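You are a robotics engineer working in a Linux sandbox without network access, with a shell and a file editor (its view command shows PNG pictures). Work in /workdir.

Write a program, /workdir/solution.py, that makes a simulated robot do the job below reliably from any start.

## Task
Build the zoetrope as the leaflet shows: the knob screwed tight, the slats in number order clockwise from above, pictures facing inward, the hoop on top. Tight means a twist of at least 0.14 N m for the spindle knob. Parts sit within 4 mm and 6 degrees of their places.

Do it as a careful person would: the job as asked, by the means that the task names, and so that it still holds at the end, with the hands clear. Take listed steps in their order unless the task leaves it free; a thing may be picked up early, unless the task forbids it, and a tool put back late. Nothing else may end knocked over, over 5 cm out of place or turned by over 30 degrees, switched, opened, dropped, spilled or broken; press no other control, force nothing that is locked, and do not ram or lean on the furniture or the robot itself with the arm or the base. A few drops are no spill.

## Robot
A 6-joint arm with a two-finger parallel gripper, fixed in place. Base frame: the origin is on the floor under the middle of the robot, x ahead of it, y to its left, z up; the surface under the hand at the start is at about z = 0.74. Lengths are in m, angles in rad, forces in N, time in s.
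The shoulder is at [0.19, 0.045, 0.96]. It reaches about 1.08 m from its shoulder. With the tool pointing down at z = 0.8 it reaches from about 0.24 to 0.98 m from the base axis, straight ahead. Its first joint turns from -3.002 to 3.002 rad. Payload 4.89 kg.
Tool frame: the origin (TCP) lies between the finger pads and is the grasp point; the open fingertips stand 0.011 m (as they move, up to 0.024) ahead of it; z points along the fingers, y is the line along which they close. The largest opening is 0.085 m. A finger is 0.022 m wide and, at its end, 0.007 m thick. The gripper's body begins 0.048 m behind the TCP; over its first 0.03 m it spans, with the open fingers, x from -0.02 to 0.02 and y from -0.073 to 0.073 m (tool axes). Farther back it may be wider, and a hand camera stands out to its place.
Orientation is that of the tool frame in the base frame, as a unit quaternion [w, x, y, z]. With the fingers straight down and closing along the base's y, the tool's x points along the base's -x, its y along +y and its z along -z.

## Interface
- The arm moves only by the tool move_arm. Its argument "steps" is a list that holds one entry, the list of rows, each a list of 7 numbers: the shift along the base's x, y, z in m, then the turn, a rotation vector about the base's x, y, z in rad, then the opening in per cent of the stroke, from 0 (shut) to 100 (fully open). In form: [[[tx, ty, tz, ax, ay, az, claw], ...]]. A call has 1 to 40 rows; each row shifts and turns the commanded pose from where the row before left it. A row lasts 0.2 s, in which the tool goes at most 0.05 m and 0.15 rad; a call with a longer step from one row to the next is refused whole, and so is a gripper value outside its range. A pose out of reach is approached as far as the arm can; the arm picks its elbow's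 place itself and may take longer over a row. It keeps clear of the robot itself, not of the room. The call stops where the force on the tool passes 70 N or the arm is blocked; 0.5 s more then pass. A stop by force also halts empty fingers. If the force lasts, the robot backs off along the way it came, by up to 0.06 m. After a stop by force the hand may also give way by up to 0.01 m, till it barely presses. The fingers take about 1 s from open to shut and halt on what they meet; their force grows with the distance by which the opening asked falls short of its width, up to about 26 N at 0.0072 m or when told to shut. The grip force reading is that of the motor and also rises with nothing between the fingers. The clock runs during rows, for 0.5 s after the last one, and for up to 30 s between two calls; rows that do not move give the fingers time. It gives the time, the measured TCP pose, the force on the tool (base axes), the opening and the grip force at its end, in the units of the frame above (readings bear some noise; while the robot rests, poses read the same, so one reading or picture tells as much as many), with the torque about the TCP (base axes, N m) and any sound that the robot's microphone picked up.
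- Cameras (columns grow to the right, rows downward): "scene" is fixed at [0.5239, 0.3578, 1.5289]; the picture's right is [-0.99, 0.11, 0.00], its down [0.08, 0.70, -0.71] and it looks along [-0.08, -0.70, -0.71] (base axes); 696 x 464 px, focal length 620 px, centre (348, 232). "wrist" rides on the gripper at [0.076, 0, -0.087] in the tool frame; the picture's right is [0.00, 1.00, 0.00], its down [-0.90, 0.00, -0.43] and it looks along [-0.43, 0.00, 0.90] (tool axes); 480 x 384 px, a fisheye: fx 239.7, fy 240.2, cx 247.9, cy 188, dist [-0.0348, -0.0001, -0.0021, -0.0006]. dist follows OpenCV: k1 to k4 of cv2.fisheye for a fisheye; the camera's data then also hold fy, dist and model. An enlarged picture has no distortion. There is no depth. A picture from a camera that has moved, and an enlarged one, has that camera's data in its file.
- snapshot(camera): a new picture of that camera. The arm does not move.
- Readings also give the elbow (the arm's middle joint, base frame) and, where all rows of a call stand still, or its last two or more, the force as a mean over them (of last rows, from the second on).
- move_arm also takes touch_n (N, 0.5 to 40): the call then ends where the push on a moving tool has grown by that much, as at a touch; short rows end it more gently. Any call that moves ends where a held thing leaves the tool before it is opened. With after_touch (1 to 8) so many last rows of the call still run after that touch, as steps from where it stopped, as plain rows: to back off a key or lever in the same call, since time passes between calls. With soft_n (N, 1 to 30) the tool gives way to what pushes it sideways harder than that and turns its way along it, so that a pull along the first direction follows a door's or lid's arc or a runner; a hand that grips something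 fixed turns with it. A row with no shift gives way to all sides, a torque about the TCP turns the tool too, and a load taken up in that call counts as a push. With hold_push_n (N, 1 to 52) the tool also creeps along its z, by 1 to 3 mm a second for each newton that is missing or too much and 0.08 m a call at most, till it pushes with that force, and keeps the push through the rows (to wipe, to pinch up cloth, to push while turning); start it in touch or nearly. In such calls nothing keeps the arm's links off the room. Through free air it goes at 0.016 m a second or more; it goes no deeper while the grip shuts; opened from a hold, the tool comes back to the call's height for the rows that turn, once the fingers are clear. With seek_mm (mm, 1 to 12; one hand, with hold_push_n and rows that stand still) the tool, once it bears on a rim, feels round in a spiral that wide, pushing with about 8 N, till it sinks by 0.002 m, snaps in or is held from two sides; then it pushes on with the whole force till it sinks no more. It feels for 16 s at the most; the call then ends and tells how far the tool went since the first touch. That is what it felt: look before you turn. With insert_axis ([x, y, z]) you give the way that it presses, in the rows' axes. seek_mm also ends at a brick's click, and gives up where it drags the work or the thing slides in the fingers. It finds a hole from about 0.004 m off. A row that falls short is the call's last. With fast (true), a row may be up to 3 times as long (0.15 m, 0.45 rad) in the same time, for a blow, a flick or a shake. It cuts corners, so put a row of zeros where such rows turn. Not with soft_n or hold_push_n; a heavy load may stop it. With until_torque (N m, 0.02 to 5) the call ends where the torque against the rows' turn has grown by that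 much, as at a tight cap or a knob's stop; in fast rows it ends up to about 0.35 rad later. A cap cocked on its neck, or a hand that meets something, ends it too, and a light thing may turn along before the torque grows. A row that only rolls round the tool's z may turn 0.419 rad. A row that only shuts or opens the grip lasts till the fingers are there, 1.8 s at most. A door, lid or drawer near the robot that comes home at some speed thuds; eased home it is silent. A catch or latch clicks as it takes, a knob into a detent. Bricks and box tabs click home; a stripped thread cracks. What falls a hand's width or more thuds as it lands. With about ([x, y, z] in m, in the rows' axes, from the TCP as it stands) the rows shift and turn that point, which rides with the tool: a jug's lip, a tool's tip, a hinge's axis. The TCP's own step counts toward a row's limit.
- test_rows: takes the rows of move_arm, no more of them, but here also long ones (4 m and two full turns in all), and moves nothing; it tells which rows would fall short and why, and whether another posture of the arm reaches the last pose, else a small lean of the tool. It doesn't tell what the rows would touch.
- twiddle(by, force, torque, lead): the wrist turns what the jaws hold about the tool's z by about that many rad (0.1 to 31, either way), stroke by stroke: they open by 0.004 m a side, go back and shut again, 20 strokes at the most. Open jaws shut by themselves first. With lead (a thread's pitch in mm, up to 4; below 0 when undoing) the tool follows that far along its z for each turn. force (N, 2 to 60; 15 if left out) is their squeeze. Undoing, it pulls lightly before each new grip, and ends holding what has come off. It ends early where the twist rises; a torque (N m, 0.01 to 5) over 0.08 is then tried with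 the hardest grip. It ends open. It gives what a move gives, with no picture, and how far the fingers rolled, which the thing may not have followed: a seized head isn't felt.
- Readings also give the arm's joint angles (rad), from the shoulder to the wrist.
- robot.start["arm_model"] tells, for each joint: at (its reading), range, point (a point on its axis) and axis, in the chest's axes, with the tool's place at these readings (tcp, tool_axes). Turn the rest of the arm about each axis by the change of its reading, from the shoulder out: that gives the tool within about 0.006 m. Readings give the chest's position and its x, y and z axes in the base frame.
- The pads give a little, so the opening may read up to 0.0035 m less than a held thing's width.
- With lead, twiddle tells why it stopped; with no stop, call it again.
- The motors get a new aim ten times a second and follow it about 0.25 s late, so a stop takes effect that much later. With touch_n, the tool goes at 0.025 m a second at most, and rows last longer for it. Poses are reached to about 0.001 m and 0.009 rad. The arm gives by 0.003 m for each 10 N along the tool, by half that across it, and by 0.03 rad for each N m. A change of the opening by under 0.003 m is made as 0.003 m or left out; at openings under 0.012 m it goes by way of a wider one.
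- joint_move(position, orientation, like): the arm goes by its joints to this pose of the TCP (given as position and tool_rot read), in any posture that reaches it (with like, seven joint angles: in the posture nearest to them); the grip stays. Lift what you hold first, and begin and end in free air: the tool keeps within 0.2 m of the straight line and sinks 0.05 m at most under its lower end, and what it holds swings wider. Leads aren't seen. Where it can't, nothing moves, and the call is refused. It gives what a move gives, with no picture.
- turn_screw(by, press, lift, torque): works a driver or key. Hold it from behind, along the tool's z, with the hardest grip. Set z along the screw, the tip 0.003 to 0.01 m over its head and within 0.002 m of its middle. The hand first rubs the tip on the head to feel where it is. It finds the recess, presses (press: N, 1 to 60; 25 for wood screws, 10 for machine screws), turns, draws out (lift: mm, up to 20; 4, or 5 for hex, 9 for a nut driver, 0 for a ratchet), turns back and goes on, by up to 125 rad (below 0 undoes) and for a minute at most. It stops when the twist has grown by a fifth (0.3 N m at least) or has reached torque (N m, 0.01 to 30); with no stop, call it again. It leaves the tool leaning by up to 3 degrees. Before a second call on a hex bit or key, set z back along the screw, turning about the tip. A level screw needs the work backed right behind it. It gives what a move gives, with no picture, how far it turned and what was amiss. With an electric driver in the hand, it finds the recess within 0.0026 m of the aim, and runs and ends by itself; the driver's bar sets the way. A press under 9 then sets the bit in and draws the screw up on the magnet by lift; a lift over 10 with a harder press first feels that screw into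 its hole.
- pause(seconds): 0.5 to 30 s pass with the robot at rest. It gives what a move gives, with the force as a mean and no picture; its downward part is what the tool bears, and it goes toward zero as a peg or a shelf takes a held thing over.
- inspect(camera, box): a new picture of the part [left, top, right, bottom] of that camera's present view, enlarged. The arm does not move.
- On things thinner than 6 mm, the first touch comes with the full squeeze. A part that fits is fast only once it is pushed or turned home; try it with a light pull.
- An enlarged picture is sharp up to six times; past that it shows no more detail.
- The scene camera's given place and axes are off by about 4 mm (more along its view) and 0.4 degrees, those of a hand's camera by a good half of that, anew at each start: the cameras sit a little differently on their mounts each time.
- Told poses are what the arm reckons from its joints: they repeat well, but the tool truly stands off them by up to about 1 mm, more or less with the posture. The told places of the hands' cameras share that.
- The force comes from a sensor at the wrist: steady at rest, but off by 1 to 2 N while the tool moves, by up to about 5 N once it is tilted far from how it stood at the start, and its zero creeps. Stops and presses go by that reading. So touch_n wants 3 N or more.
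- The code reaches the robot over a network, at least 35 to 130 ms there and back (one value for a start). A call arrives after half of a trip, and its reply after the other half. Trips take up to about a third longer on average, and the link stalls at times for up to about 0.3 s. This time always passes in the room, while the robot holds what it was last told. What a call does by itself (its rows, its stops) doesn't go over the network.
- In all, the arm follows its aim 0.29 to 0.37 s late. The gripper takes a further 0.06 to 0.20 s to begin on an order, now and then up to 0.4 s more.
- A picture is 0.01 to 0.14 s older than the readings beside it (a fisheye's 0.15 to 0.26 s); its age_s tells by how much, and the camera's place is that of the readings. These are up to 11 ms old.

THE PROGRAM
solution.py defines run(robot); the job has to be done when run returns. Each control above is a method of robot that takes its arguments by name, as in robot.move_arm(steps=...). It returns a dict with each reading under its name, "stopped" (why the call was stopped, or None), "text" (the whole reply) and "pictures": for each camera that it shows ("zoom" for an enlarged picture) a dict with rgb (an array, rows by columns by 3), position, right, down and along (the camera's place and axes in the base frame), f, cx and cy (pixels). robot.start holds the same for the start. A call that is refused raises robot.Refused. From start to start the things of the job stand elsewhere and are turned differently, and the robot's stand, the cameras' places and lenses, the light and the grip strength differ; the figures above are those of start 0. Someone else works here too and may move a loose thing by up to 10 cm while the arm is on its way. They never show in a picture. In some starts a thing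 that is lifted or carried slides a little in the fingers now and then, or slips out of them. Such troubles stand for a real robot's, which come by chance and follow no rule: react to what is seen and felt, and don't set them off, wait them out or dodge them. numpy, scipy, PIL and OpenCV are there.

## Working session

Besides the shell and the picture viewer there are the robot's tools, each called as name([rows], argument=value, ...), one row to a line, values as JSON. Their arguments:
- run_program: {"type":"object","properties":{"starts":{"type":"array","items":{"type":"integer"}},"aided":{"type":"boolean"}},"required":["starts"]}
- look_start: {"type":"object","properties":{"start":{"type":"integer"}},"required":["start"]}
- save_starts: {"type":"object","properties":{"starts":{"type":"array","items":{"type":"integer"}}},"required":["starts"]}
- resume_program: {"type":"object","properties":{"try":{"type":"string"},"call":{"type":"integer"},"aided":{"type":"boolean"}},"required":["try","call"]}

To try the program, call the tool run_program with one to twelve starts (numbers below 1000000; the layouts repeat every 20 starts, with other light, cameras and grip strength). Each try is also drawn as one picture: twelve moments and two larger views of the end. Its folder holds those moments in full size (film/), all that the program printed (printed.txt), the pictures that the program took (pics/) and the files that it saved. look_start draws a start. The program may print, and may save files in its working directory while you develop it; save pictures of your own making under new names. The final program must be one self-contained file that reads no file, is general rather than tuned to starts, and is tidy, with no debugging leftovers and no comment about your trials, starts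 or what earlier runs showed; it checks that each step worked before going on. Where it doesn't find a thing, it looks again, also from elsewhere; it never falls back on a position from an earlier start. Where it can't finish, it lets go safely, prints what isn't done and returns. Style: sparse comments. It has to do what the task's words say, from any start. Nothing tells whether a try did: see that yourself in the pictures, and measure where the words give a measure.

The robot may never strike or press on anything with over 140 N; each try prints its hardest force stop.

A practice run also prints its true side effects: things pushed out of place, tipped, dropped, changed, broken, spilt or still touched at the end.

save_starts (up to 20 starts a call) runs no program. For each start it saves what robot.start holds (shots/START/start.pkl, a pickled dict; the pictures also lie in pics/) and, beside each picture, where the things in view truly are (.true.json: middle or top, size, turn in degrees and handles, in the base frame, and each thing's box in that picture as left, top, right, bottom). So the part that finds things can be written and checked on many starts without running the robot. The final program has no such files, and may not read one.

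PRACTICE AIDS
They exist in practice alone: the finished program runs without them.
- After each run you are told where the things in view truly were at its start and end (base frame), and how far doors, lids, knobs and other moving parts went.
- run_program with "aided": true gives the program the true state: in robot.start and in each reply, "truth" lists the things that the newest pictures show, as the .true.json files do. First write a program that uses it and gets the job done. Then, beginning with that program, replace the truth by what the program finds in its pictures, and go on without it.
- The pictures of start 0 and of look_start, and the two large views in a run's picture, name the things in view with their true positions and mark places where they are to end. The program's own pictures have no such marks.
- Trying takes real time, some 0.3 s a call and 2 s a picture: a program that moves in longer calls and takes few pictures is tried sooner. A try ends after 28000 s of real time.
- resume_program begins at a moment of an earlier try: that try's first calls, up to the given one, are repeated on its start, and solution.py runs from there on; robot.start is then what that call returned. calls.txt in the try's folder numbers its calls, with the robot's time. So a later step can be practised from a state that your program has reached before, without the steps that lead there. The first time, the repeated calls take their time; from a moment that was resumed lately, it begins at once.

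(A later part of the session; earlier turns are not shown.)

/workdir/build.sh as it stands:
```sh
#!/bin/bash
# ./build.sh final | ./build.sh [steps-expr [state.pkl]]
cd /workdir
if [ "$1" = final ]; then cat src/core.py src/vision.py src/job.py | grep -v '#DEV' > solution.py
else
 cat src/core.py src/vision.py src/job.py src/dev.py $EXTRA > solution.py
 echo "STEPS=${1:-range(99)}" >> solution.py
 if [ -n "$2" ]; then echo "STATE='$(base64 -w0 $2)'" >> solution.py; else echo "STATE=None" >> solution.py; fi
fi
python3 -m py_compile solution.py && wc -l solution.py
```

```bash
cd /workdir && sed -n 481,950p src/job.py
```

```text
    def unhidden(self, points, view):
        return ~hidden(points, view.p, self.fingers())

    def set_knob(self):
        """Sees to it that the knob is on the thread; gives the height of its foot."""
        height = self.unsure and self.on_seat(KNOB, (KNOB_START + KNOB_TIGHT) / 2, 0.007)
        if not height:
            self.fetch_ring(KNOB, KNOB_START)
            self.release(0.004)
        return height or KNOB_START

    def tighten_knob(self):
        arm, tips = self.arm, KNOB.height / 2 - KNOB.depth + fingertip(2 * KNOB.radius)
        height, R = self.set_knob(), down(bearing_of(self.base))
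        if NO_TWIDDLE: return self.move((at_height(arm.p, SPINDLE_TIP + 0.045), arm.R), step=0.02)  #DEV
        self.move((at_height(self.base, arm.p[2]), R), (at_height(self.base, height + tips), R), step=0.02)
        self.line_up(np.zeros(3), self.base)
        for _ in range(6):
            arm.read(self.robot.twiddle(by=25, force=15, torque=TWIST, lead=1.25))
            arm.aim, arm.claw = (arm.p, arm.R), 100 * arm.width / STROKE
            note('twiddle', arm.reply['fingers rolled'], arm.reply['stopped'], np.round(arm.p - at_height(self.base, tips), 4), arm.width)  #DEV
            if "torque asked for" in (arm.reply["stopped"] or ""):
                break
        else:
            raise Trouble("the knob does not come tight")
        arm.grip(2 * KNOB.radius + 0.012)
        self.move((at_height(arm.p, SPINDLE_TIP + 0.045), arm.R), step=0.02)
        if not self.on_seat(KNOB, KNOB_TIGHT):
            raise Trouble("it is not seen screwed down")

    # The slats

    def face_rack(self, centre, facing):
        """A picture of the slats from their picture side."""
        for back in (0.09, 0.14, 0.2):
            poses = self.route(at_height(centre + back * heading(facing), 1.03), down(facing + np.pi, -2.5 * (back - 0.09)), 0.98)
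            if poses:
                self.move(*poses, step=0.08, rest=True, opening=STROKE)
                return self.look(around(at_height(centre, 0.793), 0.17))
        raise Trouble("the arm cannot face the rack")

    def locate_rack(self, places):
        """Finds the rack by the slats in these places; gives a picture of them, or None."""
        near = self.rack[0] if self.rack else self.hoop + 0.1 * unit(self.hoop * [1, 1, 0])
        for tile in [near] + self.tiles(near)[:5]:
            tile = at_height(tile, 0.79)
            score, centre, facing = rough_rack(Plan(self.overlook(tile, 0.36), self.grounds, tile, 0.4))
            note('rough rack', round(score, 2), centre, round(facing, 2))  #DEV
            if score > 0.25:
                view = self.face_rack(centre, facing)
                centre, facing, slats = fit_rack(view, *search_rack(view, centre, facing, places), places)
                if np.median([share for *_, share in slats.values()]) > 0.6:
                    self.rack = centre, facing
                    self.tall = self.tall[np.any(np.abs((self.tall - centre) @ slat_axes(facing))[:, :2] > [0.25, 0.13], 1)]
                    return view

    def read_rack(self):
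        """Reads which number stands in which place, and makes the slot nearest to the rack the first."""
        view = self.locate_rack(range(12))
        if not view:
            raise Trouble("the rack is not to be seen")
        scores = np.array([number_scores(view, foot, axes) for foot, axes, _ in fit_rack(view, *self.rack, range(12))[2].values()])
        places, numbers = linear_sum_assignment(-scores)
        note('rack', self.rack, numbers + 1, np.round(scores[places, numbers].min(), 2))  #DEV
        if np.median(scores[places, numbers]) < 0.55:
            raise Trouble("the numbers cannot be read")
        self.places = dict(zip(numbers, places))
        self.yaw = self.station() + wrap(12 * (self.yaw - self.station())) / 12

    def free_places(self):
        return [place for place in range(12) if place not in self.places.values()]

    def station(self):
        """The side of the drum at which the slats go in."""
        return bearing_of(self.rack[0] + 0.08 * heading(self.rack[1]) - self.drum)

    def in_rack(self, k, view):
        """The foot and the axes of slat k, checked by its number; None if it is not in its place."""
        *rack, slats = fit_rack(view, *self.rack, list(self.places.values()))
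        foot, axes, share = slats[self.places[k]]
        scores = number_scores(view, foot, axes)
        note('slat', k + 1, np.round(foot, 4), round(share, 2), round(scores[k], 2), np.round((rack[0] - self.rack[0])[:2] * 1e3, 1))  #DEV
        if share > 0.55 and scores[k] > max(0.5, scores.max() - 0.1):
            self.rack = tuple(rack)
            return foot, slat_axes(rack[1])

    def sight_slat(self, k):
        found = k in self.places and self.in_rack(k, self.face_rack(*self.rack))
        if not found and k in self.places and k not in self.strays:
            view = self.locate_rack(list(self.places.values()))
            found = view and self.in_rack(k, view)
        return found or self.stand_up(k)

    def examine_slat(self, k, near):
        """Looks at near(height) from two sides; the foot and the axes of slat k if it is there."""
        place = near(0.77)
        yaws = bearing_of(self.drum - place) + np.array([0.8, -0.8, 0, 1.6, -1.6, 3])
        foot, axes, sure = find_slat(self.stereo(place, 0.075, OVER_SPINDLE, yaws, 0.04), k, near, 0.018)
        note('loose', np.round(foot + SLAT[2] / 2 * axes[:, 2], 4), np.round(axes[2], 3), round(sure, 2))  #DEV
        if sure < 0.35:
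            return None
        centre = self.strays[k] = foot + SLAT[2] / 2 * axes[:, 2]
        self.places.pop(k, None)
        i = np.argmax(np.abs(axes[2]))
        if abs(axes[2, i]) > np.cos(0.045):
            axes = turn(swing(axes[:, i] * axes[2, i], UP)) @ axes
        lowest = centre[2] - depth_of(axes)
        lifts = [floor - lowest for floor in FLOORS if abs(floor - lowest) < 0.003]
        return centre + sum(lifts) * UP - SLAT[2] / 2 * axes[:, 2], axes

    def seek_slat(self, k):
        """Looks for a slat where it was last, then round about."""
        last = self.strays.get(k, self.rack[0])
        found = self.examine_slat(k, partial(at_height, last))
        for tile in [last] + sorted([*around(self.drum, 0.2)[::2], self.rack[0], self.hoop], key=lambda p: apart(p, last)):
            if found:
                break
            view = self.overlook(at_height(tile, MAT), 0.22)
            for spot in slat_spots(view, tile, 0.22)[:8]:
                if not found and find_slat([view], k, partial(view.onto, spot), 0.012)[2] > 0.45:
                    found = self.examine_slat(k, partial(view.onto, spot))
        if not found:
            raise Trouble("it is not to be seen")
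        return found

    def best_pose(self, options, height):
        """Of (cost, position, axes), the cheapest pose that the arm reaches, room and wrist counted in."""
        costs = [cost + 3 * self.crowding(p, R) + 0.1 * abs(self.arm.wrist(p, R)) for cost, p, R in options]
        for i in np.argsort(costs)[:40]:
            _, p, R = options[i]
            if self.route(p, R, height):
                note('pose', round(costs[i], 2), 'lean', round(np.arcsin(R[2, 0]), 2), 'crowd', round(self.crowding(p, R), 2), np.round(p, 3))  #DEV
                return p, R
        raise Trouble("the arm finds no pose for it")

    def parkings(self, grip):
        """Poses that stand the held slat in a free place of the rack, the hand coming from outside."""
        for place, back in product(self.free_places(), (0, np.pi)):
            R = slat_axes(self.rack[1] + back) @ grip[1].T
            p = rack_place(*self.rack, place) - R @ grip[0]
            outward = heading(self.rack[1] + np.pi * (place // 6))
            if R[:, 2] @ outward < 0.1 and -R[2, 2] > np.cos(MOST_LEAN) and self.crowding(p, R) < 1.2:
                yield 0, p, R

    def can_park(self, grip):
        return grip[0] @ grip[1][:, 2] < -0.04 and any(self.route(p, R, OVER_SLATS) for _, p, R in self.parkings(grip))

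    def fallen_grasps(self, foot, axes, i):
        """Poses with room that take a fallen slat along its axis i; cheap ones let the hand park it."""
        under = -np.sign(axes[2, 1 - i]) * axes[:, 1 - i]
        for flip, slant in product((0, np.pi), np.arange(-23, 24) / 10):
            R = axes @ down(flip + (1 - i) * np.pi / 2, slant)
            corner = fingertip(SLAT[i]) * R[:, 2] + 0.011 * np.sign(under @ R[:, 0]) * R[:, 0]
            for along in 0.015 * np.arange(5, 0, -1):
                p = foot + along * axes[:, 2] + (SLAT[1 - i] / 2 + 0.0005) * under - corner
                ahead = (foot + SLAT[2] / 2 * axes[:, 2] - p) @ R[:, 2]
                if min(under @ R[:, 2] + 0.1, ahead, -R[2, 2] - np.cos(MOST_LEAN)) > 0 and self.crowding(p, R) < 0.3:
                    parks = self.can_park(((foot - p) @ R, R.T @ axes))
                    yield 0.5 * (R[2, 2] - along / 0.075) + 0.3 * abs(slant) * parks + 3 * (not parks), p, R
                    break

    def face_place(self, place, grip):
        """Holds the slat over a free place and sights both in one picture: the grip anew, and the slat's due foot and axes."""
        def held(x):
            return arm.p + arm.R @ (x[:3] + turn(x[3:]) @ grip[0]), arm.R @ turn(x[3:]) @ grip[1]

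        arm, top = self.arm, at_height(rack_place(*self.rack, place), RACK_TOP)
        back = np.pi * (arm.R @ grip[1][:, 1] @ heading(self.rack[1]) < 0)
        R = slat_axes(self.rack[1] + back) @ grip[1].T
        self.move((top + 0.02 * UP - R @ grip[0], R), step=0.02, rest=True)
        self.check_held()
        view = self.look(around(top, 0.06), around(top + 0.09 * UP, 0.02))
        x, share = fit([view], lambda x, _: slat_outline(*slat_box(*held(x))[:2], view.p), np.zeros(6),
                       [0.002, 0.0005, 0.002, 0.01, 0.1, 0.01], (30, 15, 6, 3, 2), BRIGHTER)
        foot, axes = held(x)
        boxes = [slat_box(rack_place(*self.rack, i), slat_axes(self.rack[1])) for i in self.places.values()]
        centre, facing, found = fit_free_places(view, *self.rack, self.free_places(), boxes + [slat_box(foot, axes), *self.fingers()])
        note('place', place, np.round(x * 1e3, 1), round(share, 2), np.round((centre - at_height(self.rack[0], RACK_TOP)) * 1e3, 1), round(facing - self.rack[1], 3), round(found, 2))  #DEV
        if min(share, found) < 0.45:
            raise Trouble("its place in the rack is not clear")
        self.rack = at_height(centre, MAT), facing
        return ((foot - arm.p) @ arm.R, arm.R.T @ axes), rack_place(centre, facing, place) - SLOT_DEEP * UP, slat_axes(facing + back)

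    def park(self, k, grip):
        """Stands the held slat in the rack; gives its foot and axes."""
        p, R = self.best_pose(list(self.parkings(grip)), OVER_SLATS)
        place = min(range(12), key=lambda i: apart(rack_place(*self.rack, i), p + R @ grip[0]))
        self.travel(p + 0.035 * UP, R, OVER_SLATS)
        foot, axes = self.insert(grip, partial(self.face_place, place))
        self.release(0.06)
        self.strays[k] = foot
        return at_height(foot, MAT), axes

    def lay_down(self, grip):
        """Lays the held slat on the drum floor's former place, its foot away from the robot."""
        options = []
        for facing, lean in product(np.arange(24) * np.pi / 12, (np.pi / 2, -np.pi / 2)):
            axes = slat_axes(facing, lean)
            R = axes @ grip[1].T
            if -R[2, 2] > np.cos(MOST_LEAN):
                options.append((axes[:, 2] @ unit(self.spare * [1, 1, 0]), self.spare + 0.003 * UP - SLAT[2] / 2 * axes[:, 2] - R @ grip[0], R))
        p, R = self.best_pose(options, OVER_SLATS)
        self.travel(p + 0.012 * UP, R, OVER_SLATS)
        self.check_held()
        self.arm.feel(p, R, 4, 0.003)
        self.release(0.05)

    def drag_out(self, centre):
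        """Draws a slat into the open under the shut fingers; gives about where it then is."""
        arm, offsets = self.arm, centre[:2] - self.things()[:, :2]
        away = unit([*(offsets / np.linalg.norm(offsets, axis=1, keepdims=True) ** 4).sum(0), 0])
        axes = [down(bearing_of(away) + yaw, lean) for yaw in np.arange(8) * np.pi / 4 for lean in (-0.55, -0.3, 0, 0.3, 0.6)]
        p, R = self.best_pose([(0, centre + 0.01 * away + 0.008 * UP - fingertip(0) * R[:, 2], R) for R in axes], OVER_SPINDLE)
        self.travel(p - 0.05 * R[:, 2], R, opening=0)
        arm.feel(p - 0.005 * UP, R, 4, 0.003)
        note('drag', np.round((arm.p - p) * 1e3, 1), np.round(arm.force, 1), np.round(away, 2))  #DEV
        arm.send(arm.still(3) + arm.rows([(arm.aim[0] + 0.05 * away, R)], 0.005, 0.1), hold_push_n=5, insert_axis=[0, 0, -1])
        note('dragged', np.round((arm.p - p) * 1e3, 1), np.round(arm.force, 1))  #DEV
        self.move((arm.p + 0.03 * UP, R), step=0.01)
        return centre + (arm.p - p) * [1, 1, 0]

    def stand_up(self, k):
        """Finds a slat that is not in the rack and gets it to stand; gives its foot and axes."""
        barred = False
        for _ in range(5):
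            foot, axes = self.seek_slat(k)
            if axes[2, 2] > 0.95:
                return foot, axes
            i = int(abs(axes[2, 0]) > 0.7)
            grasps = [] if barred else list(self.fallen_grasps(foot, axes, i))
            if not grasps:
                self.strays[k], barred = self.drag_out(self.strays[k]), False
                continue
            p, R = self.best_pose(grasps, OVER_SPINDLE)
            parks = self.can_park(((foot - p) @ R, R.T @ axes))
            if not parks and apart(self.strays[k], self.spare) < 0.02:
                raise Trouble("there is no place for it within reach")
            try:
                p, R = self.take(p, R, SLAT[i] + 0.007, SLAT[i])
            except Trouble:
                self.let_go()
                barred = True
                continue
            if apart(p, self.drum) < 0.18 and foot[2] < DRUM_FACE - 0.01:
                self.move((p + 0.025 * UP + 0.04 * unit((p - self.drum) * [1, 1, 0]), R), step=0.015)
            grip = (foot - p) @ R * [1, 0, 1], R.T @ axes
            if parks:
                return self.park(k, grip)
            self.lay_down(grip)
            self.strays[k] = self.spare
        raise Trouble("it cannot be stood up")

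    def slat_pose(self, grip, angle, out, over):
        """The pose that holds a slat by the drum, so far out from its slots and over its face; grip is its foot and axes in the tool frame."""
        R = slat_axes(angle + np.pi) @ grip[1].T
        return self.drum + (SLOT_CIRCLE + out) * heading(angle) + over * UP - R @ grip[0], R

    def take_slat(self, k):
        foot, axes = self.sight_slat(k)
        angle = self.yaw - k * np.pi / 6
        for lean, flip in [(lean, flip) for lean in (0, 0.2, -0.2, 0.35, -0.35, 0.5, -0.5) for flip in (0, np.pi)]:
            R = axes @ down(flip, lean)
            p = foot + (SLAT[2] - 0.012) * axes[:, 2] - 0.012 * R[:, 2]
            grip = (foot - p) @ R, R.T @ axes
            rolls = [self.arm.wrist(*self.slat_pose(grip, angle + d, 0, 0)) for d in (-0.1, 0.2, 0.5, 0.8)]
            poses = np.abs(rolls).max() < WRIST_RANGE and self.route(p + 0.1 * UP, R, OVER_SPINDLE)
            if poses and self.arm.reaches(*poses, (p, R)):
                break
        else:
            raise Trouble("it is out of reach")
        self.move(*poses, step=0.08, opening=0.02)
        p1, R1 = self.take(p, R, 0.02, SLAT[1], 0)
        self.move((p + 0.1 * UP, R), step=0.03)
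        note('lean', lean, round(flip))  #DEV
        return (foot - p1) @ R1 * [1, 0, 1] + [0, grip[0][1], 0], grip[1]

    def bring_slat(self, grip, angle):
        """Carries the slat out by the rack's front to the side of the drum; over the drum only where that is in the way."""
        start, turned = self.arm.aim
        p, R = self.slat_pose(grip, angle, 0.035, 0.025)
        ahead = (start - self.rack[0]) @ heading(self.rack[1])
        if abs(ahead) < 0.05 and apart(start, self.rack[0]) < 0.15:
            start = start + (0.075 - ahead) * heading(self.rack[1])
        if min(apart(start + s * (p - start), self.drum) for s in np.linspace(0, 0.9, 10)) < 0.1:
            start = at_height(start, p[2] + 0.075)
        self.move((start, turned), (at_height(p, max(start[2], p[2])), R), (p, R))

    def face_slot(self, k, grip):
        """Holds the slat beside its slot and sights both in one picture: the grip anew, and the slat's due foot and axes."""
        arm = self.arm
        for _ in range(3):
            self.move(self.slat_pose(grip, self.yaw - k * np.pi / 6, 0.01, 0.02), step=0.02, rest=True)
            self.check_held()
            foot, axes = arm.p + arm.R @ grip[0], arm.R @ grip[1]
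            view = self.look(around(self.drum + 0.03 * unit((foot - self.drum) * [1, 1, 0]), 0.07))
            foot, axes, share = fit_held_slat(view, foot, axes)
            if share > 0.5:
                grip = (foot - arm.p) @ arm.R, arm.R.T @ axes
            boxes = [slat_box(*slot_place(self.drum, self.yaw, j)) for j in self.standing]
            boxes += [slat_box(foot, axes), (self.drum + 0.018 * UP, np.eye(3), np.array([0.017, 0.017, 0.02])), *self.fingers()]
            centre, yaw, slot, found = sight_slot(view, self.drum, self.yaw, k, boxes)
            note('drum', np.round((centre - self.drum) * 1e3, 2), round(wrap(yaw - self.yaw), 3))  #DEV
            if found > 0.5:
                near, self.yaw, self.drum = abs(yaw - self.yaw) < 0.08, yaw, at_height((self.drum + centre) / 2, DRUM_FACE)
                if near:
                    return grip, slot, slot_place(centre, yaw, k)[1]
        raise Trouble("its slot is not clear")

    def insert(self, grip, sight):
        """Lines the slat's foot up just over the slot that sight(grip) finds and lowers it in; where it lands beside, looks again."""
        arm = self.arm
        for across, inward in NUDGES:
            grip, slot, upright = sight(grip)
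            over, R = slot + upright @ [across, inward, SLOT_DEEP + 0.003], upright @ grip[1].T
            self.move((over + 0.012 * UP - R @ grip[0], R))
            arm.feel(over - R @ grip[0], R, 4)
            self.line_up(grip[0], over, upright, (0.0005, 0.0003))
            was = (arm.p + arm.R @ grip[0] - slot) @ upright  #DEV
            arm.feel(arm.aim[0] + (slot[2] + 0.0015 - (arm.p + arm.R @ grip[0])[2]) * UP, R, 4, 0.002)
            short = (arm.p + arm.R @ grip[0] - slot)[2]
            note('insert', np.round(was * 1e3, 2), np.round((arm.p + arm.R @ grip[0] - slot) @ upright * 1e3, 2), np.round(arm.force, 1))  #DEV
            self.check_held()
            if short < 0.004:
                return slot, upright
            self.move((arm.p + 0.015 * UP, R), step=0.01)
            if short > 0.009:
                grip = grip[0] - (short - 0.0075) * grip[1][:, 2], grip[1]
        raise Trouble("it does not go into its slot")

    def turn_drum(self, angle):
        """Turns the drum by the slat that the fingers still hold."""
        p, R = self.arm.aim
        turns = [turn(a * UP) for a in np.linspace(0, angle, int(abs(angle) / 0.08) + 2)[1:]]
        self.move(*[(self.drum + T @ (p - self.drum), T @ R) for T in turns])
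        self.yaw += angle

    def set_slat(self, k):
        if self.unsure:
            self.count_slats()
        if k in self.standing:
            return
        try:
            grip = self.take_slat(k)
            self.bring_slat(grip, self.yaw - k * np.pi / 6)
            self.insert(grip, partial(self.face_slot, k))
        finally:
            if self.taken:
                self.strays[k] = self.arm.p
        self.places.pop(k, None)
        self.taken = self.arm.p, self.arm.R, self.taken[2]
        if (k + 1) % 12 not in self.standing:
            self.turn_drum(np.clip(wrap(self.station() - self.yaw + (k + 1) * np.pi / 6), 0, 0.8))
        self.release(0.05)
        foot, axes = slot_place(self.drum, self.yaw, k)
        proud, share = fit_standing_slat(self.look(around(foot + SLAT[2] * UP, 0.03)), foot, axes)
        if share < 0.4 or proud > 0.005:
            raise Trouble("it is not seen to stand in its slot")
        self.standing.add(k)

    def count_slats(self):
        """Looks which slots hold a slat, allowing that the drum has turned."""
        way = bearing_of(self.drum)
        self.travel(at_height(self.drum + CAMERA_AT[0] * heading(way), 1.05), down(way), rest=True, opening=STROKE)
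        yaw, filled = standing_slats(self.look(around(at_height(self.drum, SLAT_TOP), 0.1)), self.drum)
        due = np.array([k in self.standing for k in range(12)])
        turns = yaw - np.arange(12) * np.pi / 6
        best = max(range(12), key=lambda j: np.roll(filled, -j) @ due - 0.1 * abs(wrap(turns[j] - self.yaw)))
        note('count', filled * 1, round(wrap(turns[best] - self.yaw), 3))  #DEV
        self.yaw, self.standing = turns[best], set(np.flatnonzero(np.roll(filled, -best)))
        self.places = {k: place for k, place in self.places.items() if k not in self.standing}
        self.unsure = False

    def complete_slats(self):
        """Counts the slats in the drum and sets those that had to be left."""
        self.count_slats()
        for k in range(12):
            self.set_slat(k)

    # The hoop

    def sight_hoop(self):
        for tile in [None, self.hoop] + self.tiles(self.hoop):
            if tile is not None:
                hoops = self.find_large(self.overlook(tile, 0.26), tile, 0.3)[2]
                if not hoops:
                    continue
                self.hoop = hoops[0]
            view, top = self.overlook(self.hoop, 0.12, 0.97), at_height(self.hoop, MAT + HOOP_HEIGHT)
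            top += search([view], lambda _: join(circle(top, HOOP_OUTER), circle(top, HOOP_INNER)), 0.03, 0.002)[1]
            top, axis, share = fit_circle([view], top, UP, HOOP_OUTER, [0.005, 0.005, 0.004, 0.02, 0.02], (8, 4, 2, 2))
            note('hoop', top, np.round(axis, 3), round(share, 2))  #DEV
            if share > 0.6:
                self.hoop = top
                return top, axis
        raise Trouble("the hoop is not to be seen")

    def hoop_on_drum(self):
        """The top and the axis of the hoop if it is on the slats."""
        due = at_height(self.drum, SLAT_TOP + HOOP_LID)
        views = self.stereo(due, 0.11, due[2] + 0.16, bearing_of(due) + np.array([1.3, -1.3, 0]))
        top = due + search(views, lambda _: circle(due, HOOP_OUTER), 0.02, 0.002)[1]
        top, axis, share = fit_circle(views, top, UP, HOOP_OUTER, [0.005, 0.005, 0.005, 0.05, 0.05], (16, 8, 4, 2, 2))
        note('hoop on', np.round((top - due) * 1e3, 1), np.round(axis, 3), round(share, 2))  #DEV
        return (top, axis) if share > 0.5 else None

    def lay_hoop(self, top, axis):
        arm, wall, seat = self.arm, HOOP_OUTER - HOOP_INNER, SLAT_TOP + HOOP_LID
        self.hoop, frame = top, turn(swing(UP, axis))
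        options = []
        for angle, side in product(np.arange(12) * np.pi / 6, (1, -1)):
            p = top + frame @ ((HOOP_OUTER - wall / 2) * heading(angle) + (fingertip(wall) + 0.0015 - HOOP_HEIGHT) * UP)
            options.append((-min(0.15, apart(p, self.rack[0])) * 5 - 5 * p[2], p, frame @ down(angle + side * np.pi / 2)))
        grip = self.in_hand(top, axis, self.take(*self.best_pose(options, OVER_SPINDLE), wall + 0.018, wall))
        self.base = at_height(self.drum, BASE_RIM)
        yaw = self.carry_over(grip, seat + 0.035, seat)
        top, axis = self.in_room(grip)
        view = self.look(around(top, 0.095))
        top, axis, share = fit_circle([view], top, axis, HOOP_OUTER, [0.004, 0.004, 0.004, 0.05, 0.05], (20, 10, 5, 3, 2))
        note('in hand', np.round((self.in_hand(top, axis)[0] - grip[0]) * 1e3, 1), np.round(axis @ self.arm.R - grip[1], 3), round(share, 2))  #DEV
        if share > 0.35:
            grip = self.in_hand(top, axis)
        self.move(self.over_spindle(grip, yaw, seat + 0.016), rest=True)
        self.line_up(grip[0], self.drum)
        arm.feel(arm.aim[0] - 0.0155 * UP, arm.aim[1], 4, 0.003)
        note('hoop down', np.round((self.in_room(grip)[0] - at_height(self.base, seat)) * 1e3, 1), np.round(arm.force, 1))  #DEV
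        self.release(0.04)

    def set_hoop(self):
        found = self.unsure and self.hoop_on_drum()
        for _ in range(3):
            self.lay_hoop(*(found or self.sight_hoop()))
            found = self.hoop_on_drum()
            if found and apart(found[0], self.drum) < 0.0028 and found[0][2] < SLAT_TOP + HOOP_LID + 0.0025 and found[1][2] > np.cos(0.03):
                return
        raise Trouble("it does not sit on the slats")


def run(robot):
    job = Job(robot)
    slats = [(f"slat {k + 1}", partial(job.set_slat, k)) for k in range(12)]
    steps = [("finding the parts", job.get_bearings),
             ("the column", partial(job.stack_ring, COLUMN, 0.7575)),
             ("the lower collar", partial(job.stack_ring, COLLAR, 0.7875)),
             ("the bearing", partial(job.stack_ring, BEARING, 0.7955)),
             ("the drum floor", job.stack_drum),
             ("the upper collar", partial(job.stack_ring, COLLAR, 0.834)),
             ("the knob", job.tighten_knob),
             ("reading the slats' numbers", job.read_rack),
             *slats,
             ("the full round of slats", job.complete_slats),
             ("the hoop", job.set_hoop)]
    steps, slats = dev_steps(job, steps, slats)  #DEV
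    for i, (name, step) in enumerate(steps):
        for _ in range(4):
            try:
                note('==', name, round(job.arm.reply['clock']))  #DEV
                step()
                job.unsure = False
                break
            except (Trouble, robot.Refused) as trouble:
                print(f"Trouble with {name}: {trouble}")
                note('TROUBLE', trouble)  #DEV
                job.let_go()
        else:
            if (name, step) not in slats:
                print("Not done:", ", ".join(name for name, _ in steps[i:]))
                return
    print("The zoetrope is built.")
```

```bash
cd /workdir && cat src/vision.py
```

```text
# Outlines are (points, tangents, seen); seen from the camera, a shape lies left of its tangents.

def circle(centre, radius, axis=UP, n=48):
    outward = heading(np.arange(n) * 2 * np.pi / n) @ turn(swing(UP, axis)).T
    return centre + radius * outward, np.cross(axis, outward), np.ones(n, bool)


def line(a, b, n):
    return a + np.outer((np.arange(n) + 0.5) / n, b - a), np.tile(unit(b - a), (n, 1)), np.ones(n, bool)


def box(centre, long, short, n=7):
    """A rectangle from its half sides, less its corners."""
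    sides = [line(centre + s * (-0.85 * long - short), centre + s * (0.85 * long - short), n) for s in (1, -1)]
    ends = [line(centre + s * (long - 0.7 * short), centre + s * (long + 0.7 * short), 2) for s in (1, -1)]
    return join(*sides, *ends)


def join(*outlines):
    return tuple(np.concatenate(part) for part in zip(*outlines))


def where(outline, seen):
    return outline[0], outline[1], outline[2] & seen


def normals_in(view, points, tangents):
    at = view.pixel(points)
    along = unit(view.pixel(points + 1e-4 * tangents) - at)
    return at, along[..., ::-1] * [-1, 1]


def trace(view, outline, reach, shade):
    """The strongest edge across each point of an outline; shade is the change of colour outward."""
    at, normals = normals_in(view, *outline[:2])
    steps = np.arange(-reach - 1, reach + 1.01, 0.5)
    profile = view.sample(at[:, None] + normals[:, None] * steps[:, None])
    slope = profile[:, 2:] - profile[:, :-2]
    slope = np.linalg.norm(slope, axis=-1) / np.sqrt(3) if shade is None else slope @ shade
    peak, rows = np.argmax(slope[:, 1:-1], 1) + 1, np.arange(len(at))
    before, top, after = (slope[rows, peak + k] for k in (-1, 0, 1))
    offset = steps[peak + 1] + np.clip(0.25 * (before - after) / np.minimum(before - 2 * top + after, -1e-6), -0.5, 0.5)
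    seen = outline[2] & view.inside(at, reach + 2)
    return at + normals * offset[:, None], normals, seen, seen & (top > 2.5)


def fit(views, model, guess, spread, reaches, shade=None):
    """Fits model(x, view), an outline, to the edges; gives x and the share of it that is found."""
    guess = np.array(guess, float)
    x, stiffness = guess.copy(), (0.5 / np.asarray(spread, float)) ** 2
    for reach in reaches:
        traces = [trace(view, model(x, view), reach, shade) for view in views]
        seen, clear = (np.concatenate([t[k] for t in traces]) for k in (2, 3))

        def misses(y):
            outlines = [model(y, view)[0] for view in views]
            return np.concatenate([((v.pixel(o) - t[0]) * t[1]).sum(1) for v, o, t in zip(views, outlines, traces)])

        first = misses(x)
        slopes = np.stack([(misses(x + d) - first) / 1e-6 for d in 1e-6 * np.eye(len(x))], 1)
        miss = first
        for scale in np.geomspace(reach, max(0.5, reach / 5), 8):
            weighted = slopes.T * clear / (1 + (miss / scale) ** 2)
            step = -np.linalg.solve(weighted @ slopes + np.diag(stiffness), weighted @ first + stiffness * (x - guess))
            miss = first + slopes @ step
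        x += step
    return x, float(np.sum(clear & (np.abs(miss) < 1)) / max(seen.sum(), 0.3 * len(seen)))


def level_grid(reach, step):
    g = np.arange(-round(reach / step), round(reach / step) + 1) * step
    return np.stack(np.meshgrid(g, g, [0.0]), -1).reshape(-1, 3)


def agreement(view, outline, shifts, step):
    """How well the outline follows the picture's edges at each of these shifts."""
    points, tangents, seen = outline
    x, y = normals_in(view, points[seen], tangents[seen])[1].T
    blur = max(1, round(0.5 * step * view.f / np.linalg.norm(points.mean(0) - view.p)))
    pixels = view.pixel(points[seen] + shifts[:, None])
    along = (view.sample(pixels, view.grain(blur)) * np.column_stack([x * x - y * y, 2 * x * y])).sum(-1)
    return (along * view.inside(pixels)).mean(1)


def search(views, model, reach, step):
    """Slides model(view), an outline, about in the level; gives its best agreement with the edges, and the shift."""
    shifts = level_grid(reach, step)
    scores = np.mean([agreement(view, model(view), shifts, step) for view in views], 0)
    return float(scores.max()), shifts[scores.argmax()]


def tipped(x):
    return turn([x[0], x[1], 0.0])[:, 2]


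def tilts(angle, n):
    return list(np.cos(angle) * UP + np.sin(angle) * heading(np.arange(n) * 2 * np.pi / n))


def ring_outline(kind, centre, axis, eye):
    sight = unit(eye - centre)
    axis = axis if sight @ axis > 0 else -axis
    top, foot = centre + kind.upper * axis, centre + kind.lower * axis
    open_face = sight @ axis > 0.2
    face, hole, rim = circle(top, kind.face, axis, 40), circle(top, kind.hole, axis, 24), circle(foot, kind.radius, axis, 32)
    side = kind.radius * unit(np.cross(axis, sight))
    n = round(kind.height / 0.003)
    steep = np.linalg.norm(np.cross(axis, sight)) * kind.height > 0.005
    return join(where(face, open_face | ((face[0] - top) @ sight > 0)), where(hole, open_face),
                where(rim, (rim[0] - foot) @ sight > 0.15 * kind.radius),
                *[where(line(foot + s * side, top + s * side, n), steep) for s in (1, -1)])


def rest_height(kind, axis):
    """How high the middle of a ring stands over its lowest point."""
    return kind.height / 2 * abs(axis[2]) + kind.radius * np.hypot(axis[0], axis[1])


def fit_ring(views, kind, centre, axis, spread, reaches=(6, 4, 3, 2, 2)):
    """Middle, axis and share found; the radii may give a little, as the bevels shine or not."""
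    frame = turn(swing(UP, axis))

    def model(x, view):
        return ring_outline(kind._replace(face=x[5], hole=x[6]), x[:3], frame @ tipped(x[3:]), view.p)

    x, share = fit(views, model, [*centre, 0, 0, kind.face, kind.hole], [*spread, 5e-5, 5e-5], reaches)
    alike = abs(x[5] - kind.face) < 0.0007 and abs(x[6] - kind.hole) < 0.0009
    return x[:3], frame @ tipped(x[3:]), share * alike


def fit_upright_ring(view, kind, near):
    shift = search([view], lambda _: ring_outline(kind, near, UP, view.p), 0.004, 0.0005)[1]
    return fit_ring([view], kind, near + shift, UP, [0.001, 0.001, 0.001, 0.01, 0.01])


def find_ring(views, kind, near, reach, floors):
    """The pose of a ring that stands, leans or lies about there: middle, axis, share of it found."""
    poses = [(floors[0], axis) for axis in tilts(0.3, 8) + tilts(0.6, 12)]
    poses += [(floor, axis) for floor in floors for axis in [UP, *heading(np.arange(16) * np.pi / 16)]]
    tried = []
    for floor, axis in poses:
        centre = at_height(near, floor + rest_height(kind, axis))
        score, shift = search(views, lambda view: ring_outline(kind, centre, axis, view.p), reach, 0.001)
        tried.append((score, centre + shift, axis))
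    tried.sort(key=lambda t: -t[0])
    fits = [fit_ring(views, kind, centre, axis, [0.003] * 3 + [0.1] * 2) for _, centre, axis in tried[:6]]
    centre, axis, share = max(fits, key=lambda f: f[2])
    return centre, axis * np.sign(axis[2] + 1e-9), share


def fit_circle(views, centre, axis, radius, spread, reaches):
    """The rim of a red thing: middle, axis and share found."""
    frame = turn(swing(UP, axis))
    x, share = fit(views, lambda x, _: circle(x[:3], radius, frame @ tipped(x[3:]), 90), [*centre, 0, 0], spread, reaches, LESS_RED)
    return x[:3], frame @ tipped(x[3:]), share


def slot_outline(angle):
    return box(SLOT_CIRCLE * heading(angle), SLOT_LONG / 2 * heading(angle + np.pi / 2), -SLOT_WIDE / 2 * heading(angle))


SLOTS = join(*[slot_outline(-k * np.pi / 6) for k in range(12)])
FIXED = 1e-7
BRIGHTER = np.ones(3) / 3
LESS_RED = np.array([-1.0, 0.5, 0.5])


def drum_outline(centre, yaw, axis=UP):
    R = turn(swing(UP, axis)) @ turn(yaw * UP)
    return centre + SLOTS[0] @ R.T, SLOTS[1] @ R.T, SLOTS[2]


def find_drum(view, near, reach=0.012, axis=UP, seen=lambda yaw: True, spread=(0.005, 0.005, 0.005, 0.02, 0.02)):
    """The middle of the drum floor's face, its axis, the direction of one slot, and the share found."""
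    tried = [(*search([view], lambda _: where(drum_outline(near, yaw, axis), seen(yaw)), reach, 0.002), yaw)
             for yaw in np.arange(12) * np.pi / 72]
    _, shift, yaw = max(tried, key=lambda t: t[0])
    frame, shown = turn(swing(UP, axis)), seen(yaw)
    x, share = fit([view], lambda x, _: where(drum_outline(x[:3], x[5], frame @ tipped(x[3:])), shown),
                   [*near + shift, 0, 0, yaw], [*spread, 0.05], (7, 4, 3, 2), BRIGHTER)
    return x[:3], frame @ tipped(x[3:]), x[5], share


def find_fallen_drum(view, near):
    """As find_drum, where it may lean on something."""
    found = find_drum(view, view.onto(near, MAT + DRUM_THICK), 0.02)
    for tilt, n in ((0.15, 6), (0.3, 10), (0.45, 14)):
        centre = view.onto(near, TABLE + DRUM_THICK + DRUM_RADIUS * np.sin(tilt))
        for axis in tilts(tilt, n) if found[3] < 0.8 else []:
            found = max(found, find_drum(view, centre, 0.02, axis, spread=(0.01, 0.01, 0.01, 0.1, 0.1)), key=lambda f: f[3])
    return found


def calibrate(views, centre, yaw):
    """The hand camera's offset on its mount, from views of the drum floor from several sides."""
    def model(x, view):
        view.correct(x[:6])
        return drum_outline(x[6:9], x[9], tipped(x[10:]))

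    x, share = fit(views, model, [0] * 6 + [*centre, yaw, 0, 0], [0.002] * 3 + [0.004] * 3 + [0.005] * 3 + [0.05, 0.01, 0.01],
                   (12, 8, 5, 3, 2, 2), BRIGHTER)
    return x[:6], x[6:9], share


def tones(colours):
    """Logarithms of brightness, of red over green and of green over blue."""
    red, green, blue = np.moveaxis(np.log(np.asarray(colours, np.float32) + 15), -1, 0)
    return np.stack([(red + green + blue) / 3, red - green, green - blue], -1)


def redness(tone):
    return tone[..., 1] - np.maximum(tone[..., 2], 0)


def woodness(tone):
    return np.minimum(tone[..., 1] + tone[..., 2], 2 * tone[..., 2])


def find_round(view, centre, half, shade, rims):
    """Likely places of a big round thing, best first; rims pairs each radius with the shade's rise inward."""
    res, gap = 0.004, 0.009
    colours, valid, points = view.plan(at_height(centre, 0.757), half, res)
    field, score = np.where(valid, shade(tones(colours)), np.nan).astype(np.float32), 0
    for radius, rise in rims:
        for way in heading(np.arange(24) * np.pi / 12):
            inner, outer = (cv2.warpAffine(field, np.column_stack([np.eye(2), -way[:2] * r / res]), field.shape,
                                           borderValue=np.nan) for r in (radius - gap, radius + gap))
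            score = score + np.nan_to_num(np.clip((inner - outer) / rise, -1, 1)) / (24 * len(rims))
    score = cv2.GaussianBlur(score, (0, 0), 1.2)
    peaks = (score == cv2.dilate(score, np.ones((15, 15)))) & (score > 0.45)
    return list(points[peaks][np.argsort(-score[peaks])])


def disc(outer, inner=0.0):
    g = np.arange(-int(outer), int(outer) + 1)
    r = np.hypot(*np.meshgrid(g, g))
    kernel = ((r <= outer) & (r >= inner)).astype(np.float32)
    return kernel / kernel.sum()


class Plan:
    """What lies about on the table, seen from above; grounds are the tones of the table and the mats."""

    def __init__(self, view, grounds, centre, half, res=0.002):
        colours, self.valid, self.points = view.plan(centre, half, res)
        self.valid &= view.pixel(self.points)[..., 1] < view.centre[1] + CLEAR_OF_FINGERS * view.f
        self.whole = cv2.erode(self.valid * 1.0, np.ones((17, 17))) > 0
        self.res, self.tone = res, tones(colours)
        self.lighter = self.tone[..., 0] - tones(cv2.medianBlur(colours.astype(np.uint8), 2 * round(0.035 / res) + 1))[..., 0]
        away = np.stack([np.linalg.norm((self.tone - g) * [0.08, 1, 1], axis=-1) + 0.5 * np.maximum(self.tone[..., 0] - g[0] - 0.2, 0)
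                         for g in grounds])
        self.mat = (away[1] < away[0]) * 1.0
        self.odd = np.clip(np.maximum(away.min(0) / 0.04, np.abs(self.lighter) / 0.25) - 1, 0, 1).astype(np.float32) * self.valid
        self.table = grounds[0]

    def at(self, field, points):
        cells = np.round((points[..., :2] - self.points[0, 0, :2]) / self.res).astype(int)
        inside = np.all((cells >= 0) & (cells < len(field)), -1)
        cells = np.clip(cells, 0, len(field) - 1)
        return field[cells[..., 1], cells[..., 0]] * inside

    def bulky(self):
        """Points, 2 cm apart, that large things cover."""
        kernel, stride = disc(0.04 / self.res), round(0.02 / self.res)
        odd, valid = (cv2.filter2D(np.float32(f), -1, kernel, borderType=cv2.BORDER_CONSTANT) for f in (self.odd, self.valid))
        return self.points[::stride, ::stride][((odd > 0.55 * valid) & self.valid)[::stride, ::stride]]

    def spots(self):
        """Small things that lie free: for each its place and how unlike each kind of ring it looks."""
        kernel = np.pad(disc(6), 9) - disc(15, 11)
        score = cv2.GaussianBlur(cv2.filter2D(self.odd, -1, kernel), (0, 0), 1.5)
        found = []
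        for i in zip(*np.nonzero((score == cv2.dilate(score, np.ones((17, 17)))) & (score > 0.35) & self.whole)):
            distance = np.linalg.norm(self.points - self.points[i], axis=-1)
            own = (distance < 0.013) & (self.odd > 0.5)
            size = self.res * np.sqrt(self.odd[distance < 0.021].sum() / np.pi)
            looks = np.array([size, np.median(self.lighter[own]), *(np.median(self.tone[own], 0) - self.table)[1:]])
            doubt = (max(0.0, 0.7 - score[i]) / 0.1) ** 2
            found.append((self.points[i], {kind: doubt + (((looks - usual) / spread) ** 2).sum() for kind, (usual, spread) in LOOKS.items()}))
        return found


# Radius, lightness and two tones against the table's: what is usual and by how much it varies.
LOOKS = {COLUMN: ([0.019, 0.0, 0.26, 0.24], [0.002, 0.5, 0.08, 0.08]),
         COLLAR: ([0.014, 0.0, 0.2, 0.4], [0.002, 0.5, 0.1, 0.18]),
         BEARING: ([0.014, 0.0, 0.12, -0.04], [0.002, 0.5, 0.06, 0.06]),
         KNOB: ([0.016, -0.7, 0.13, -0.06], [0.002, 0.2, 0.06, 0.06])}


def ground_tones(base_view, base, drum_view, drum):
    table = np.median(tones(base_view.sample(base_view.pixel(circle(base, 0.095)[0]))), 0)
    beside = tones(drum_view.sample(drum_view.pixel(np.vstack([circle(drum, r)[0] for r in (0.105, 0.125)]))))
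    other = np.linalg.norm((beside - table)[:, 1:], axis=1) > 0.06
    return table, np.median(beside[other] if other.mean() > 0.15 else beside, 0)


def slat_axes(facing, lean=0.0):
    """Across a slat, out of its picture, and up."""
    across = heading(facing - np.pi / 2)
    return turn(across * lean) @ np.column_stack([across, heading(facing), UP])


def face_outline(foot, axes):
    """The border of a slat's picture, and the line where the slat leaves the rack."""
    corners = [(-0.0158, 0.03), (-0.0158, 0.0824), (0.0158, 0.0824), (0.0158, 0.03), (-0.015, 0.009), (0.015, 0.009)]
    a, b, c, d, e, f = foot + np.array([[x, SLAT[1] / 2, z] for x, z in corners]) @ axes.T
    return join(line(a, b, 6), line(b, c, 6), line(c, d, 6), line(e, f, 4))


def rack_place(centre, facing, place):
    return centre + slat_axes(facing) @ [0.045 * (place % 6 - 2.5), 0.0275 - 0.055 * (place // 6), 0]


def rough_rack(plan):
    """How well a rack shows, its middle and the way that it faces, toward the robot."""
    field = plan.odd * (redness(plan.tone) < 0.3) * np.clip((plan.table[0] + 0.1 - plan.tone[..., 0]) / 0.3, 0.3, 1)
    field = cv2.resize(field.astype(np.float32), None, fx=1 / 3, fy=1 / 3, interpolation=cv2.INTER_AREA)
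    g = np.arange(-32, 33) * 3 * plan.res
    grid, best = np.stack([*np.meshgrid(g, g), np.zeros((65, 65))], -1), (-1,)
    for facing in np.arange(48) * np.pi / 48:
        x, y, _ = np.moveaxis(np.abs(grid @ slat_axes(facing)), -1, 0)
        inner, outer = (x < 0.135) & (y < 0.045), (x < 0.165) & (y < 0.085)
        rim = outer & ~inner
        score = cv2.filter2D(field, -1, inner / inner.sum() - rim / rim.sum(), borderType=cv2.BORDER_CONSTANT)
        row, column = np.unravel_index(score.argmax(), score.shape)
        if score.max() > best[0]:
            best = score.max(), plan.points[3 * row + 1, 3 * column + 1], facing
    score, centre, facing = best
    return score, at_height(centre, MAT), facing + np.pi * (heading(facing) @ centre > 0)


def rack_outline(centre, facing, places, leans):
    return join(*[face_outline(rack_place(centre, facing, i), slat_axes(facing, lean)) for i, lean in zip(places, leans)])


def search_rack(view, centre, facing, places):
    tried = [(*search([view], lambda _: rack_outline(centre, facing + d, places, [0] * 12), 0.033, 0.003), facing + d)
             for d in np.arange(-7, 8) * 0.025]
    _, shift, facing = max(tried, key=lambda t: t[0])
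    return centre + shift, facing


def fit_rack(view, centre, facing, places):
    """The rack's middle and facing, and for each of these places the slat's foot, axes and share found."""
    n = len(places)
    x, _ = fit([view], lambda x, _: rack_outline(at_height(x, MAT), x[2], places, x[3:]), [*centre[:2], facing] + [0] * n,
               [0.003, 0.003, 0.0005 * n] + [0.02] * n, (9, 6, 4, 3, 2), -BRIGHTER)
    centre, facing, slats = at_height(x, MAT), x[2], {}
    across = slat_axes(facing)[:, 0]
    for place, lean in zip(places, x[3:]):
        foot = rack_place(centre, facing, place)
        y, share = fit([view], lambda y, _: face_outline(foot + y[0] * across, slat_axes(facing, y[1])),
                       [0, lean], [0.001, 0.01], (3, 2), -BRIGHTER)
        slats[place] = foot + y[0] * across, slat_axes(facing, y[1]), share
    return centre, facing, slats


def fit_free_places(view, centre, facing, places, boxes):
    """The middle of the rack's top and its facing, from the slots that the boxes do not hide, and the share found."""
    def slots(x):
        long, short = (slat_axes(x[3])[:, :2] * RACK_SLOT / 2).T
        return join(*[box(rack_place(x[:3], x[3], place), long, short) for place in places])

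    guess = np.array([*centre[:2], RACK_TOP, facing])
    points = slots(guess)[0]
    seen = ~hidden(points, view.p, boxes) & view.inside(view.pixel(points))
    guess[:3] += search([view], lambda _: where(slots(guess), seen), 0.003, 0.0005)[1]
    x, share = fit([view], lambda x, _: where(slots(x), seen), guess, [0.002, 0.002, 0.0005, 0.005], (5, 3, 2), BRIGHTER)
    return x[:3], x[3], share * max(1, 0.3 * len(seen) / max(seen.sum(), 12))


def numeral(number):
    """A number as the slats show it, at 2 pixels a millimetre."""
    digits = []
    for digit in str(number):
        cells = np.array([[c == "#" for c in row.split()[int(digit)]] for row in DIGITS], np.float32)
        digits.append(cv2.resize(cells, (16, 24)))
    text = np.hstack([np.pad(d, ((3, 3), (1, 2))) for d in digits])
    margin = (46 - text.shape[1]) // 2
    return cv2.GaussianBlur(np.pad(text, ((0, 0), (margin, 46 - text.shape[1] - margin))), (0, 0), 1.6)


DIGITS = """
.####. ..##.. .####. .####. ...##. ###### .####. ###### .####. .####.
##..## ####.. ##..## ##..## ..###. ##.... ##..#. ....## ##..## ##..##
##..## ..##.. ....## ....## .#.##. ##.... ##.... ...##. ##..## ##..##
##..## ..##.. ...##. ..###. .#.##. #####. #####. ...##. .####. ##..##
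##..## ..##.. ..##.. ...##. #..##. ....## ##..## ..##.. .####. .#####
##..## ..##.. .##... ....## ###### ....## ##..## ..##.. ##..## ....##
##..## ..##.. ##.... ##..## ...##. ##..## ##..## .##... ##..## .#..##
.####. ###### ###### .####. ...##. .####. .####. .##... .####. .####.
""".strip().splitlines()


def number_scores(view, foot, axes):
    """How well the print on the side of a slat that is seen matches each of the numbers 1 to 12."""
    side = 1 if (view.p - foot) @ axes[:, 1] > 0 else -1
    size, height = (1.0, 0.0675) if side > 0 else (1.36, 0.0595)
    x, z = np.meshgrid(np.arange(27, -28, -1) * 0.0005 * size * side, height + np.arange(23, -23, -1) * 0.0005 * size)
    ink = -side * view.sample(view.pixel(foot + np.stack([x, np.full_like(x, side * SLAT[1] / 2), z], -1) @ axes.T)).mean(-1)
    ink, *numerals = [a - cv2.GaussianBlur(a, (0, 0), 4) for a in [ink] + [numeral(n) for n in range(1, 13)]]
    return np.array([cv2.matchTemplate(ink, n, cv2.TM_CCOEFF_NORMED).max() for n in numerals])


def slat_outline(centre, axes, eye):
    sight, lines = (eye - centre) @ axes, []
    normal = np.sign(sight[1]) * axes[:, 1]
    for i, j, n in ((0, 2, 12), (2, 0, 7)):
        for s in (1, -1):
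            middle = centre + s * SLAT[i] / 2 * axes[:, i] + SLAT[1] / 2 * normal * np.sign(SLAT[i] / 2 - s * sight[i])
            along = 0.46 * SLAT[j] * np.cross(normal, s * axes[:, i])
            lines.append(line(middle - along, middle + along, n))
    return join(*lines)


def depth_of(axes):
    """How far a slat reaches below its middle."""
    return np.abs(axes[2]) @ SLAT / 2


def slat_spots(view, near, reach):
    """Places where something like a slat lies, the likeliest first."""
    shifts, centre = level_grid(reach, 0.004), at_height(near, MAT)
    scores = np.max([agreement(view, slat_outline(centre, slat_axes(a, np.pi / 2), view.p), shifts, 0.004) for a in np.arange(24) * np.pi / 24], 0)
    field = scores.reshape(round(len(scores) ** 0.5), -1)
    peaks = np.flatnonzero(field == cv2.dilate(field, np.ones((13, 13))))
    return centre + shifts[peaks[np.argsort(-scores[peaks])]]


def find_slat(views, k, near, reach):
    """The foot and axes of slat k, which lies, leans or stands about near(height), and how surely it is that."""
    def guess(floor, axes):
        centre = near(floor + depth_of(axes))
        score, shift = search(views, lambda view: slat_outline(centre, axes, view.p), reach, reach / 6)
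        return score, centre + shift, axes

    turns = np.arange(36) * np.pi / 18
    poses = [slat_axes(a, lean) for a in turns for lean in (1.35, 1.05, 0.75, 0.45)]
    poses += [axes for a in turns[:18] for axes in (slat_axes(a), slat_axes(a, np.pi / 2), slat_axes(a) @ turn([0, np.pi / 2, 0]))]
    guesses = [guess(floor, axes) for floor in FLOORS for axes in poses]
    best = None, None, -1.0
    for _, centre, axes in sorted(guesses, key=lambda g: -g[0])[:10]:
        scale = views[0].f / np.linalg.norm(centre - views[0].p)
        x, share = fit(views, lambda x, view: slat_outline(x[:3], turn(x[3:]) @ axes, view.p), [*centre, 0, 0, 0],
                       [0.003] * 3 + [0.1] * 3, (round(0.004 * scale), round(0.002 * scale), 3, 2, 2), BRIGHTER)
        for flip in ([1, 1, 1], [-1, -1, 1], [-1, 1, -1], [1, -1, -1]):
            turned = turn(x[3:]) @ axes * flip
            foot = x[:3] - SLAT[2] / 2 * turned[:, 2]
            scores = np.max([number_scores(view, foot, turned) for view in views], 0)
            sure = share * (2 * scores[k] - scores.max())
            best = max(best, (foot, turned, sure), key=lambda b: b[2])
    return best


def hidden(points, eye, boxes):
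    """Which points lie behind any of these boxes, each a middle, axes and half sides."""
    behind = np.zeros(len(points), bool)
    for middle, axes, half in boxes:
        start, way = (points - middle) @ axes, (eye - points) @ axes + 1e-12
        enter, leave = np.sort([(-half - start) / way, (half - start) / way], 0)
        behind |= np.maximum(enter.max(1), 0) < np.minimum(leave.min(1), 1)
    return behind


def slat_box(foot, axes):
    return foot + SLAT[2] / 2 * axes[:, 2], axes, SLAT / 2


def slot_place(centre, yaw, slot):
    """The foot and the axes of a slat that stands in this slot, counted clockwise."""
    angle = yaw - slot * np.pi / 6
    return centre + SLOT_CIRCLE * heading(angle) - SLOT_DEEP * UP, slat_axes(angle + np.pi)


def sight_slot(view, centre, yaw, slot, boxes):
    """The drum's middle, the direction of slot 0, the foot of a slat in this slot, and the share of that slot found."""
    def seen(angle):
        return ~hidden(drum_outline(centre, angle)[0], view.p, boxes)

    centre, axis, angle, _ = find_drum(view, centre, 0.002, UP, seen, (0.001, 0.001, 0.0003, 0.003, 0.003))
    yaw += wrap(12 * (angle - yaw)) / 12
    own = where(drum_outline(centre, yaw, axis), seen(yaw))
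    points, tangents, shown = (np.split(part, 12)[slot] for part in own)
    shift, share = fit([view], lambda x, _: (points + x, tangents, shown), np.zeros(3), [0.0003, 0.0003, FIXED], (3, 2), BRIGHTER)
    note('slot', np.round(shift[:2] * 1e3, 2), np.round(axis[:2], 3), round(share, 2))  #DEV
    return centre, yaw, points.mean(0) + shift - SLOT_DEEP * UP, share


def edge_outline(foot, axes, eye):
    """The narrow side of a held slat that is toward the eye: its flanks, and its lower end."""
    side = np.sign((eye - foot) @ axes[:, 0])
    corners = [[side * SLAT[0] / 2, y * side * SLAT[1] / 2, z] for y, z in ((-1, 0), (1, 0), (1, 0.055), (-1, 0.055))]
    a, b, c, d = foot + np.array(corners) @ axes.T
    return join(line(b, c, 14), line(d, a, 14)), line(0.8 * a + 0.2 * b, 0.2 * a + 0.8 * b, 4)


def fit_held_slat(view, foot, axes):
    """A slat in the fingers, which may have slid or turned in its own plane: foot, axes and share found."""
    hold = np.array([0, 0, SLAT[2] - 0.012])

    def pose(x):
        turned = axes @ turn([x[3], x[4], 0])
        return foot + axes @ (hold + x[:3]) - turned @ hold, turned

    x, _ = fit([view], lambda x, _: edge_outline(*pose(x), view.p)[0], np.zeros(5), [FIXED, 0.0005, FIXED, 0.01, FIXED], (8, 4, 2), BRIGHTER)
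    x, _ = fit([view], lambda x, _: edge_outline(*pose(x), view.p)[1], x, [0.001, FIXED, 0.001, FIXED, 0.02], (50, 4), BRIGHTER)
    x, share = fit([view], lambda x, _: join(*edge_outline(*pose(x), view.p)), x, [0.001, 0.0005, 0.001, 0.01, 0.02], (3, 2), BRIGHTER)
    note('held', np.round(x * 1e3, 2), round(share, 2))  #DEV
    return *pose(x), share


def fit_standing_slat(view, foot, axes):
    """How far a slat's top stands over its due height, and the share of it found."""
    def model(x, _):
        middle, long, short = foot + axes @ (x + [0, 0, SLAT[2]]), SLAT[0] / 2 * axes[:, 0], SLAT[1] / 2 * axes[:, 1]
        return join(box(middle, long, short), *[line(middle + s * (long - 0.6 * short), middle + s * (long + 0.6 * short), 3) for s in (1, -1)])

    tried = [(search([view], lambda _: model(np.array([0, 0, z]), view), 0.004, 0.0004), z) for z in np.arange(-2, 8) * 0.002]
    (_, shift), z = max(tried, key=lambda t: t[0][0])
    x, share = fit([view], model, shift @ axes + [0, 0, z], [0.001, 0.001, 0.002], (5, 3, 2))
    note('stands', np.round(x * 1e3, 2), round(share, 2))  #DEV
    return x[2], share


def standing_slats(view, centre):
    """From above the drum: the direction of one slot, and which slots hold a slat, clockwise from it."""
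    rim = circle(centre, DRUM_RADIUS, UP, 120)

    def scores(yaw, slot):
        own = [np.split(part, 12)[slot] for part in drum_outline(centre, yaw)]
        empty = join(own, where(rim, (rim[0] - centre) @ heading(yaw - slot * np.pi / 6) > 0.085))
        filled = slat_outline(*slat_box(*slot_place(centre, yaw, slot))[:2], view.p)
        return [agreement(view, outline, level_grid(reach, 0.001), 0.001).max() for outline, reach in ((empty, 0.001), (filled, 0.003))]

    tried = {yaw: np.array([scores(yaw, slot) for slot in range(12)]) for yaw in np.arange(24) * np.pi / 144}
    yaw = max(tried, key=lambda yaw: tried[yaw].max(1).sum())
    note('slots', np.round(tried[yaw] @ [1, -1], 2))  #DEV
    return yaw, tried[yaw] @ [1, -1] < 0.35
```

```bash
cd /workdir && ./build.sh final && grep -n "note(\|NO_TWIDDLE\|dev_steps" solution.py; python3 -m pyflakes solution.py 2>&1 | head; nproc
```

```text
1723 solution.py
python3.13: No module named pyflakes
2
```

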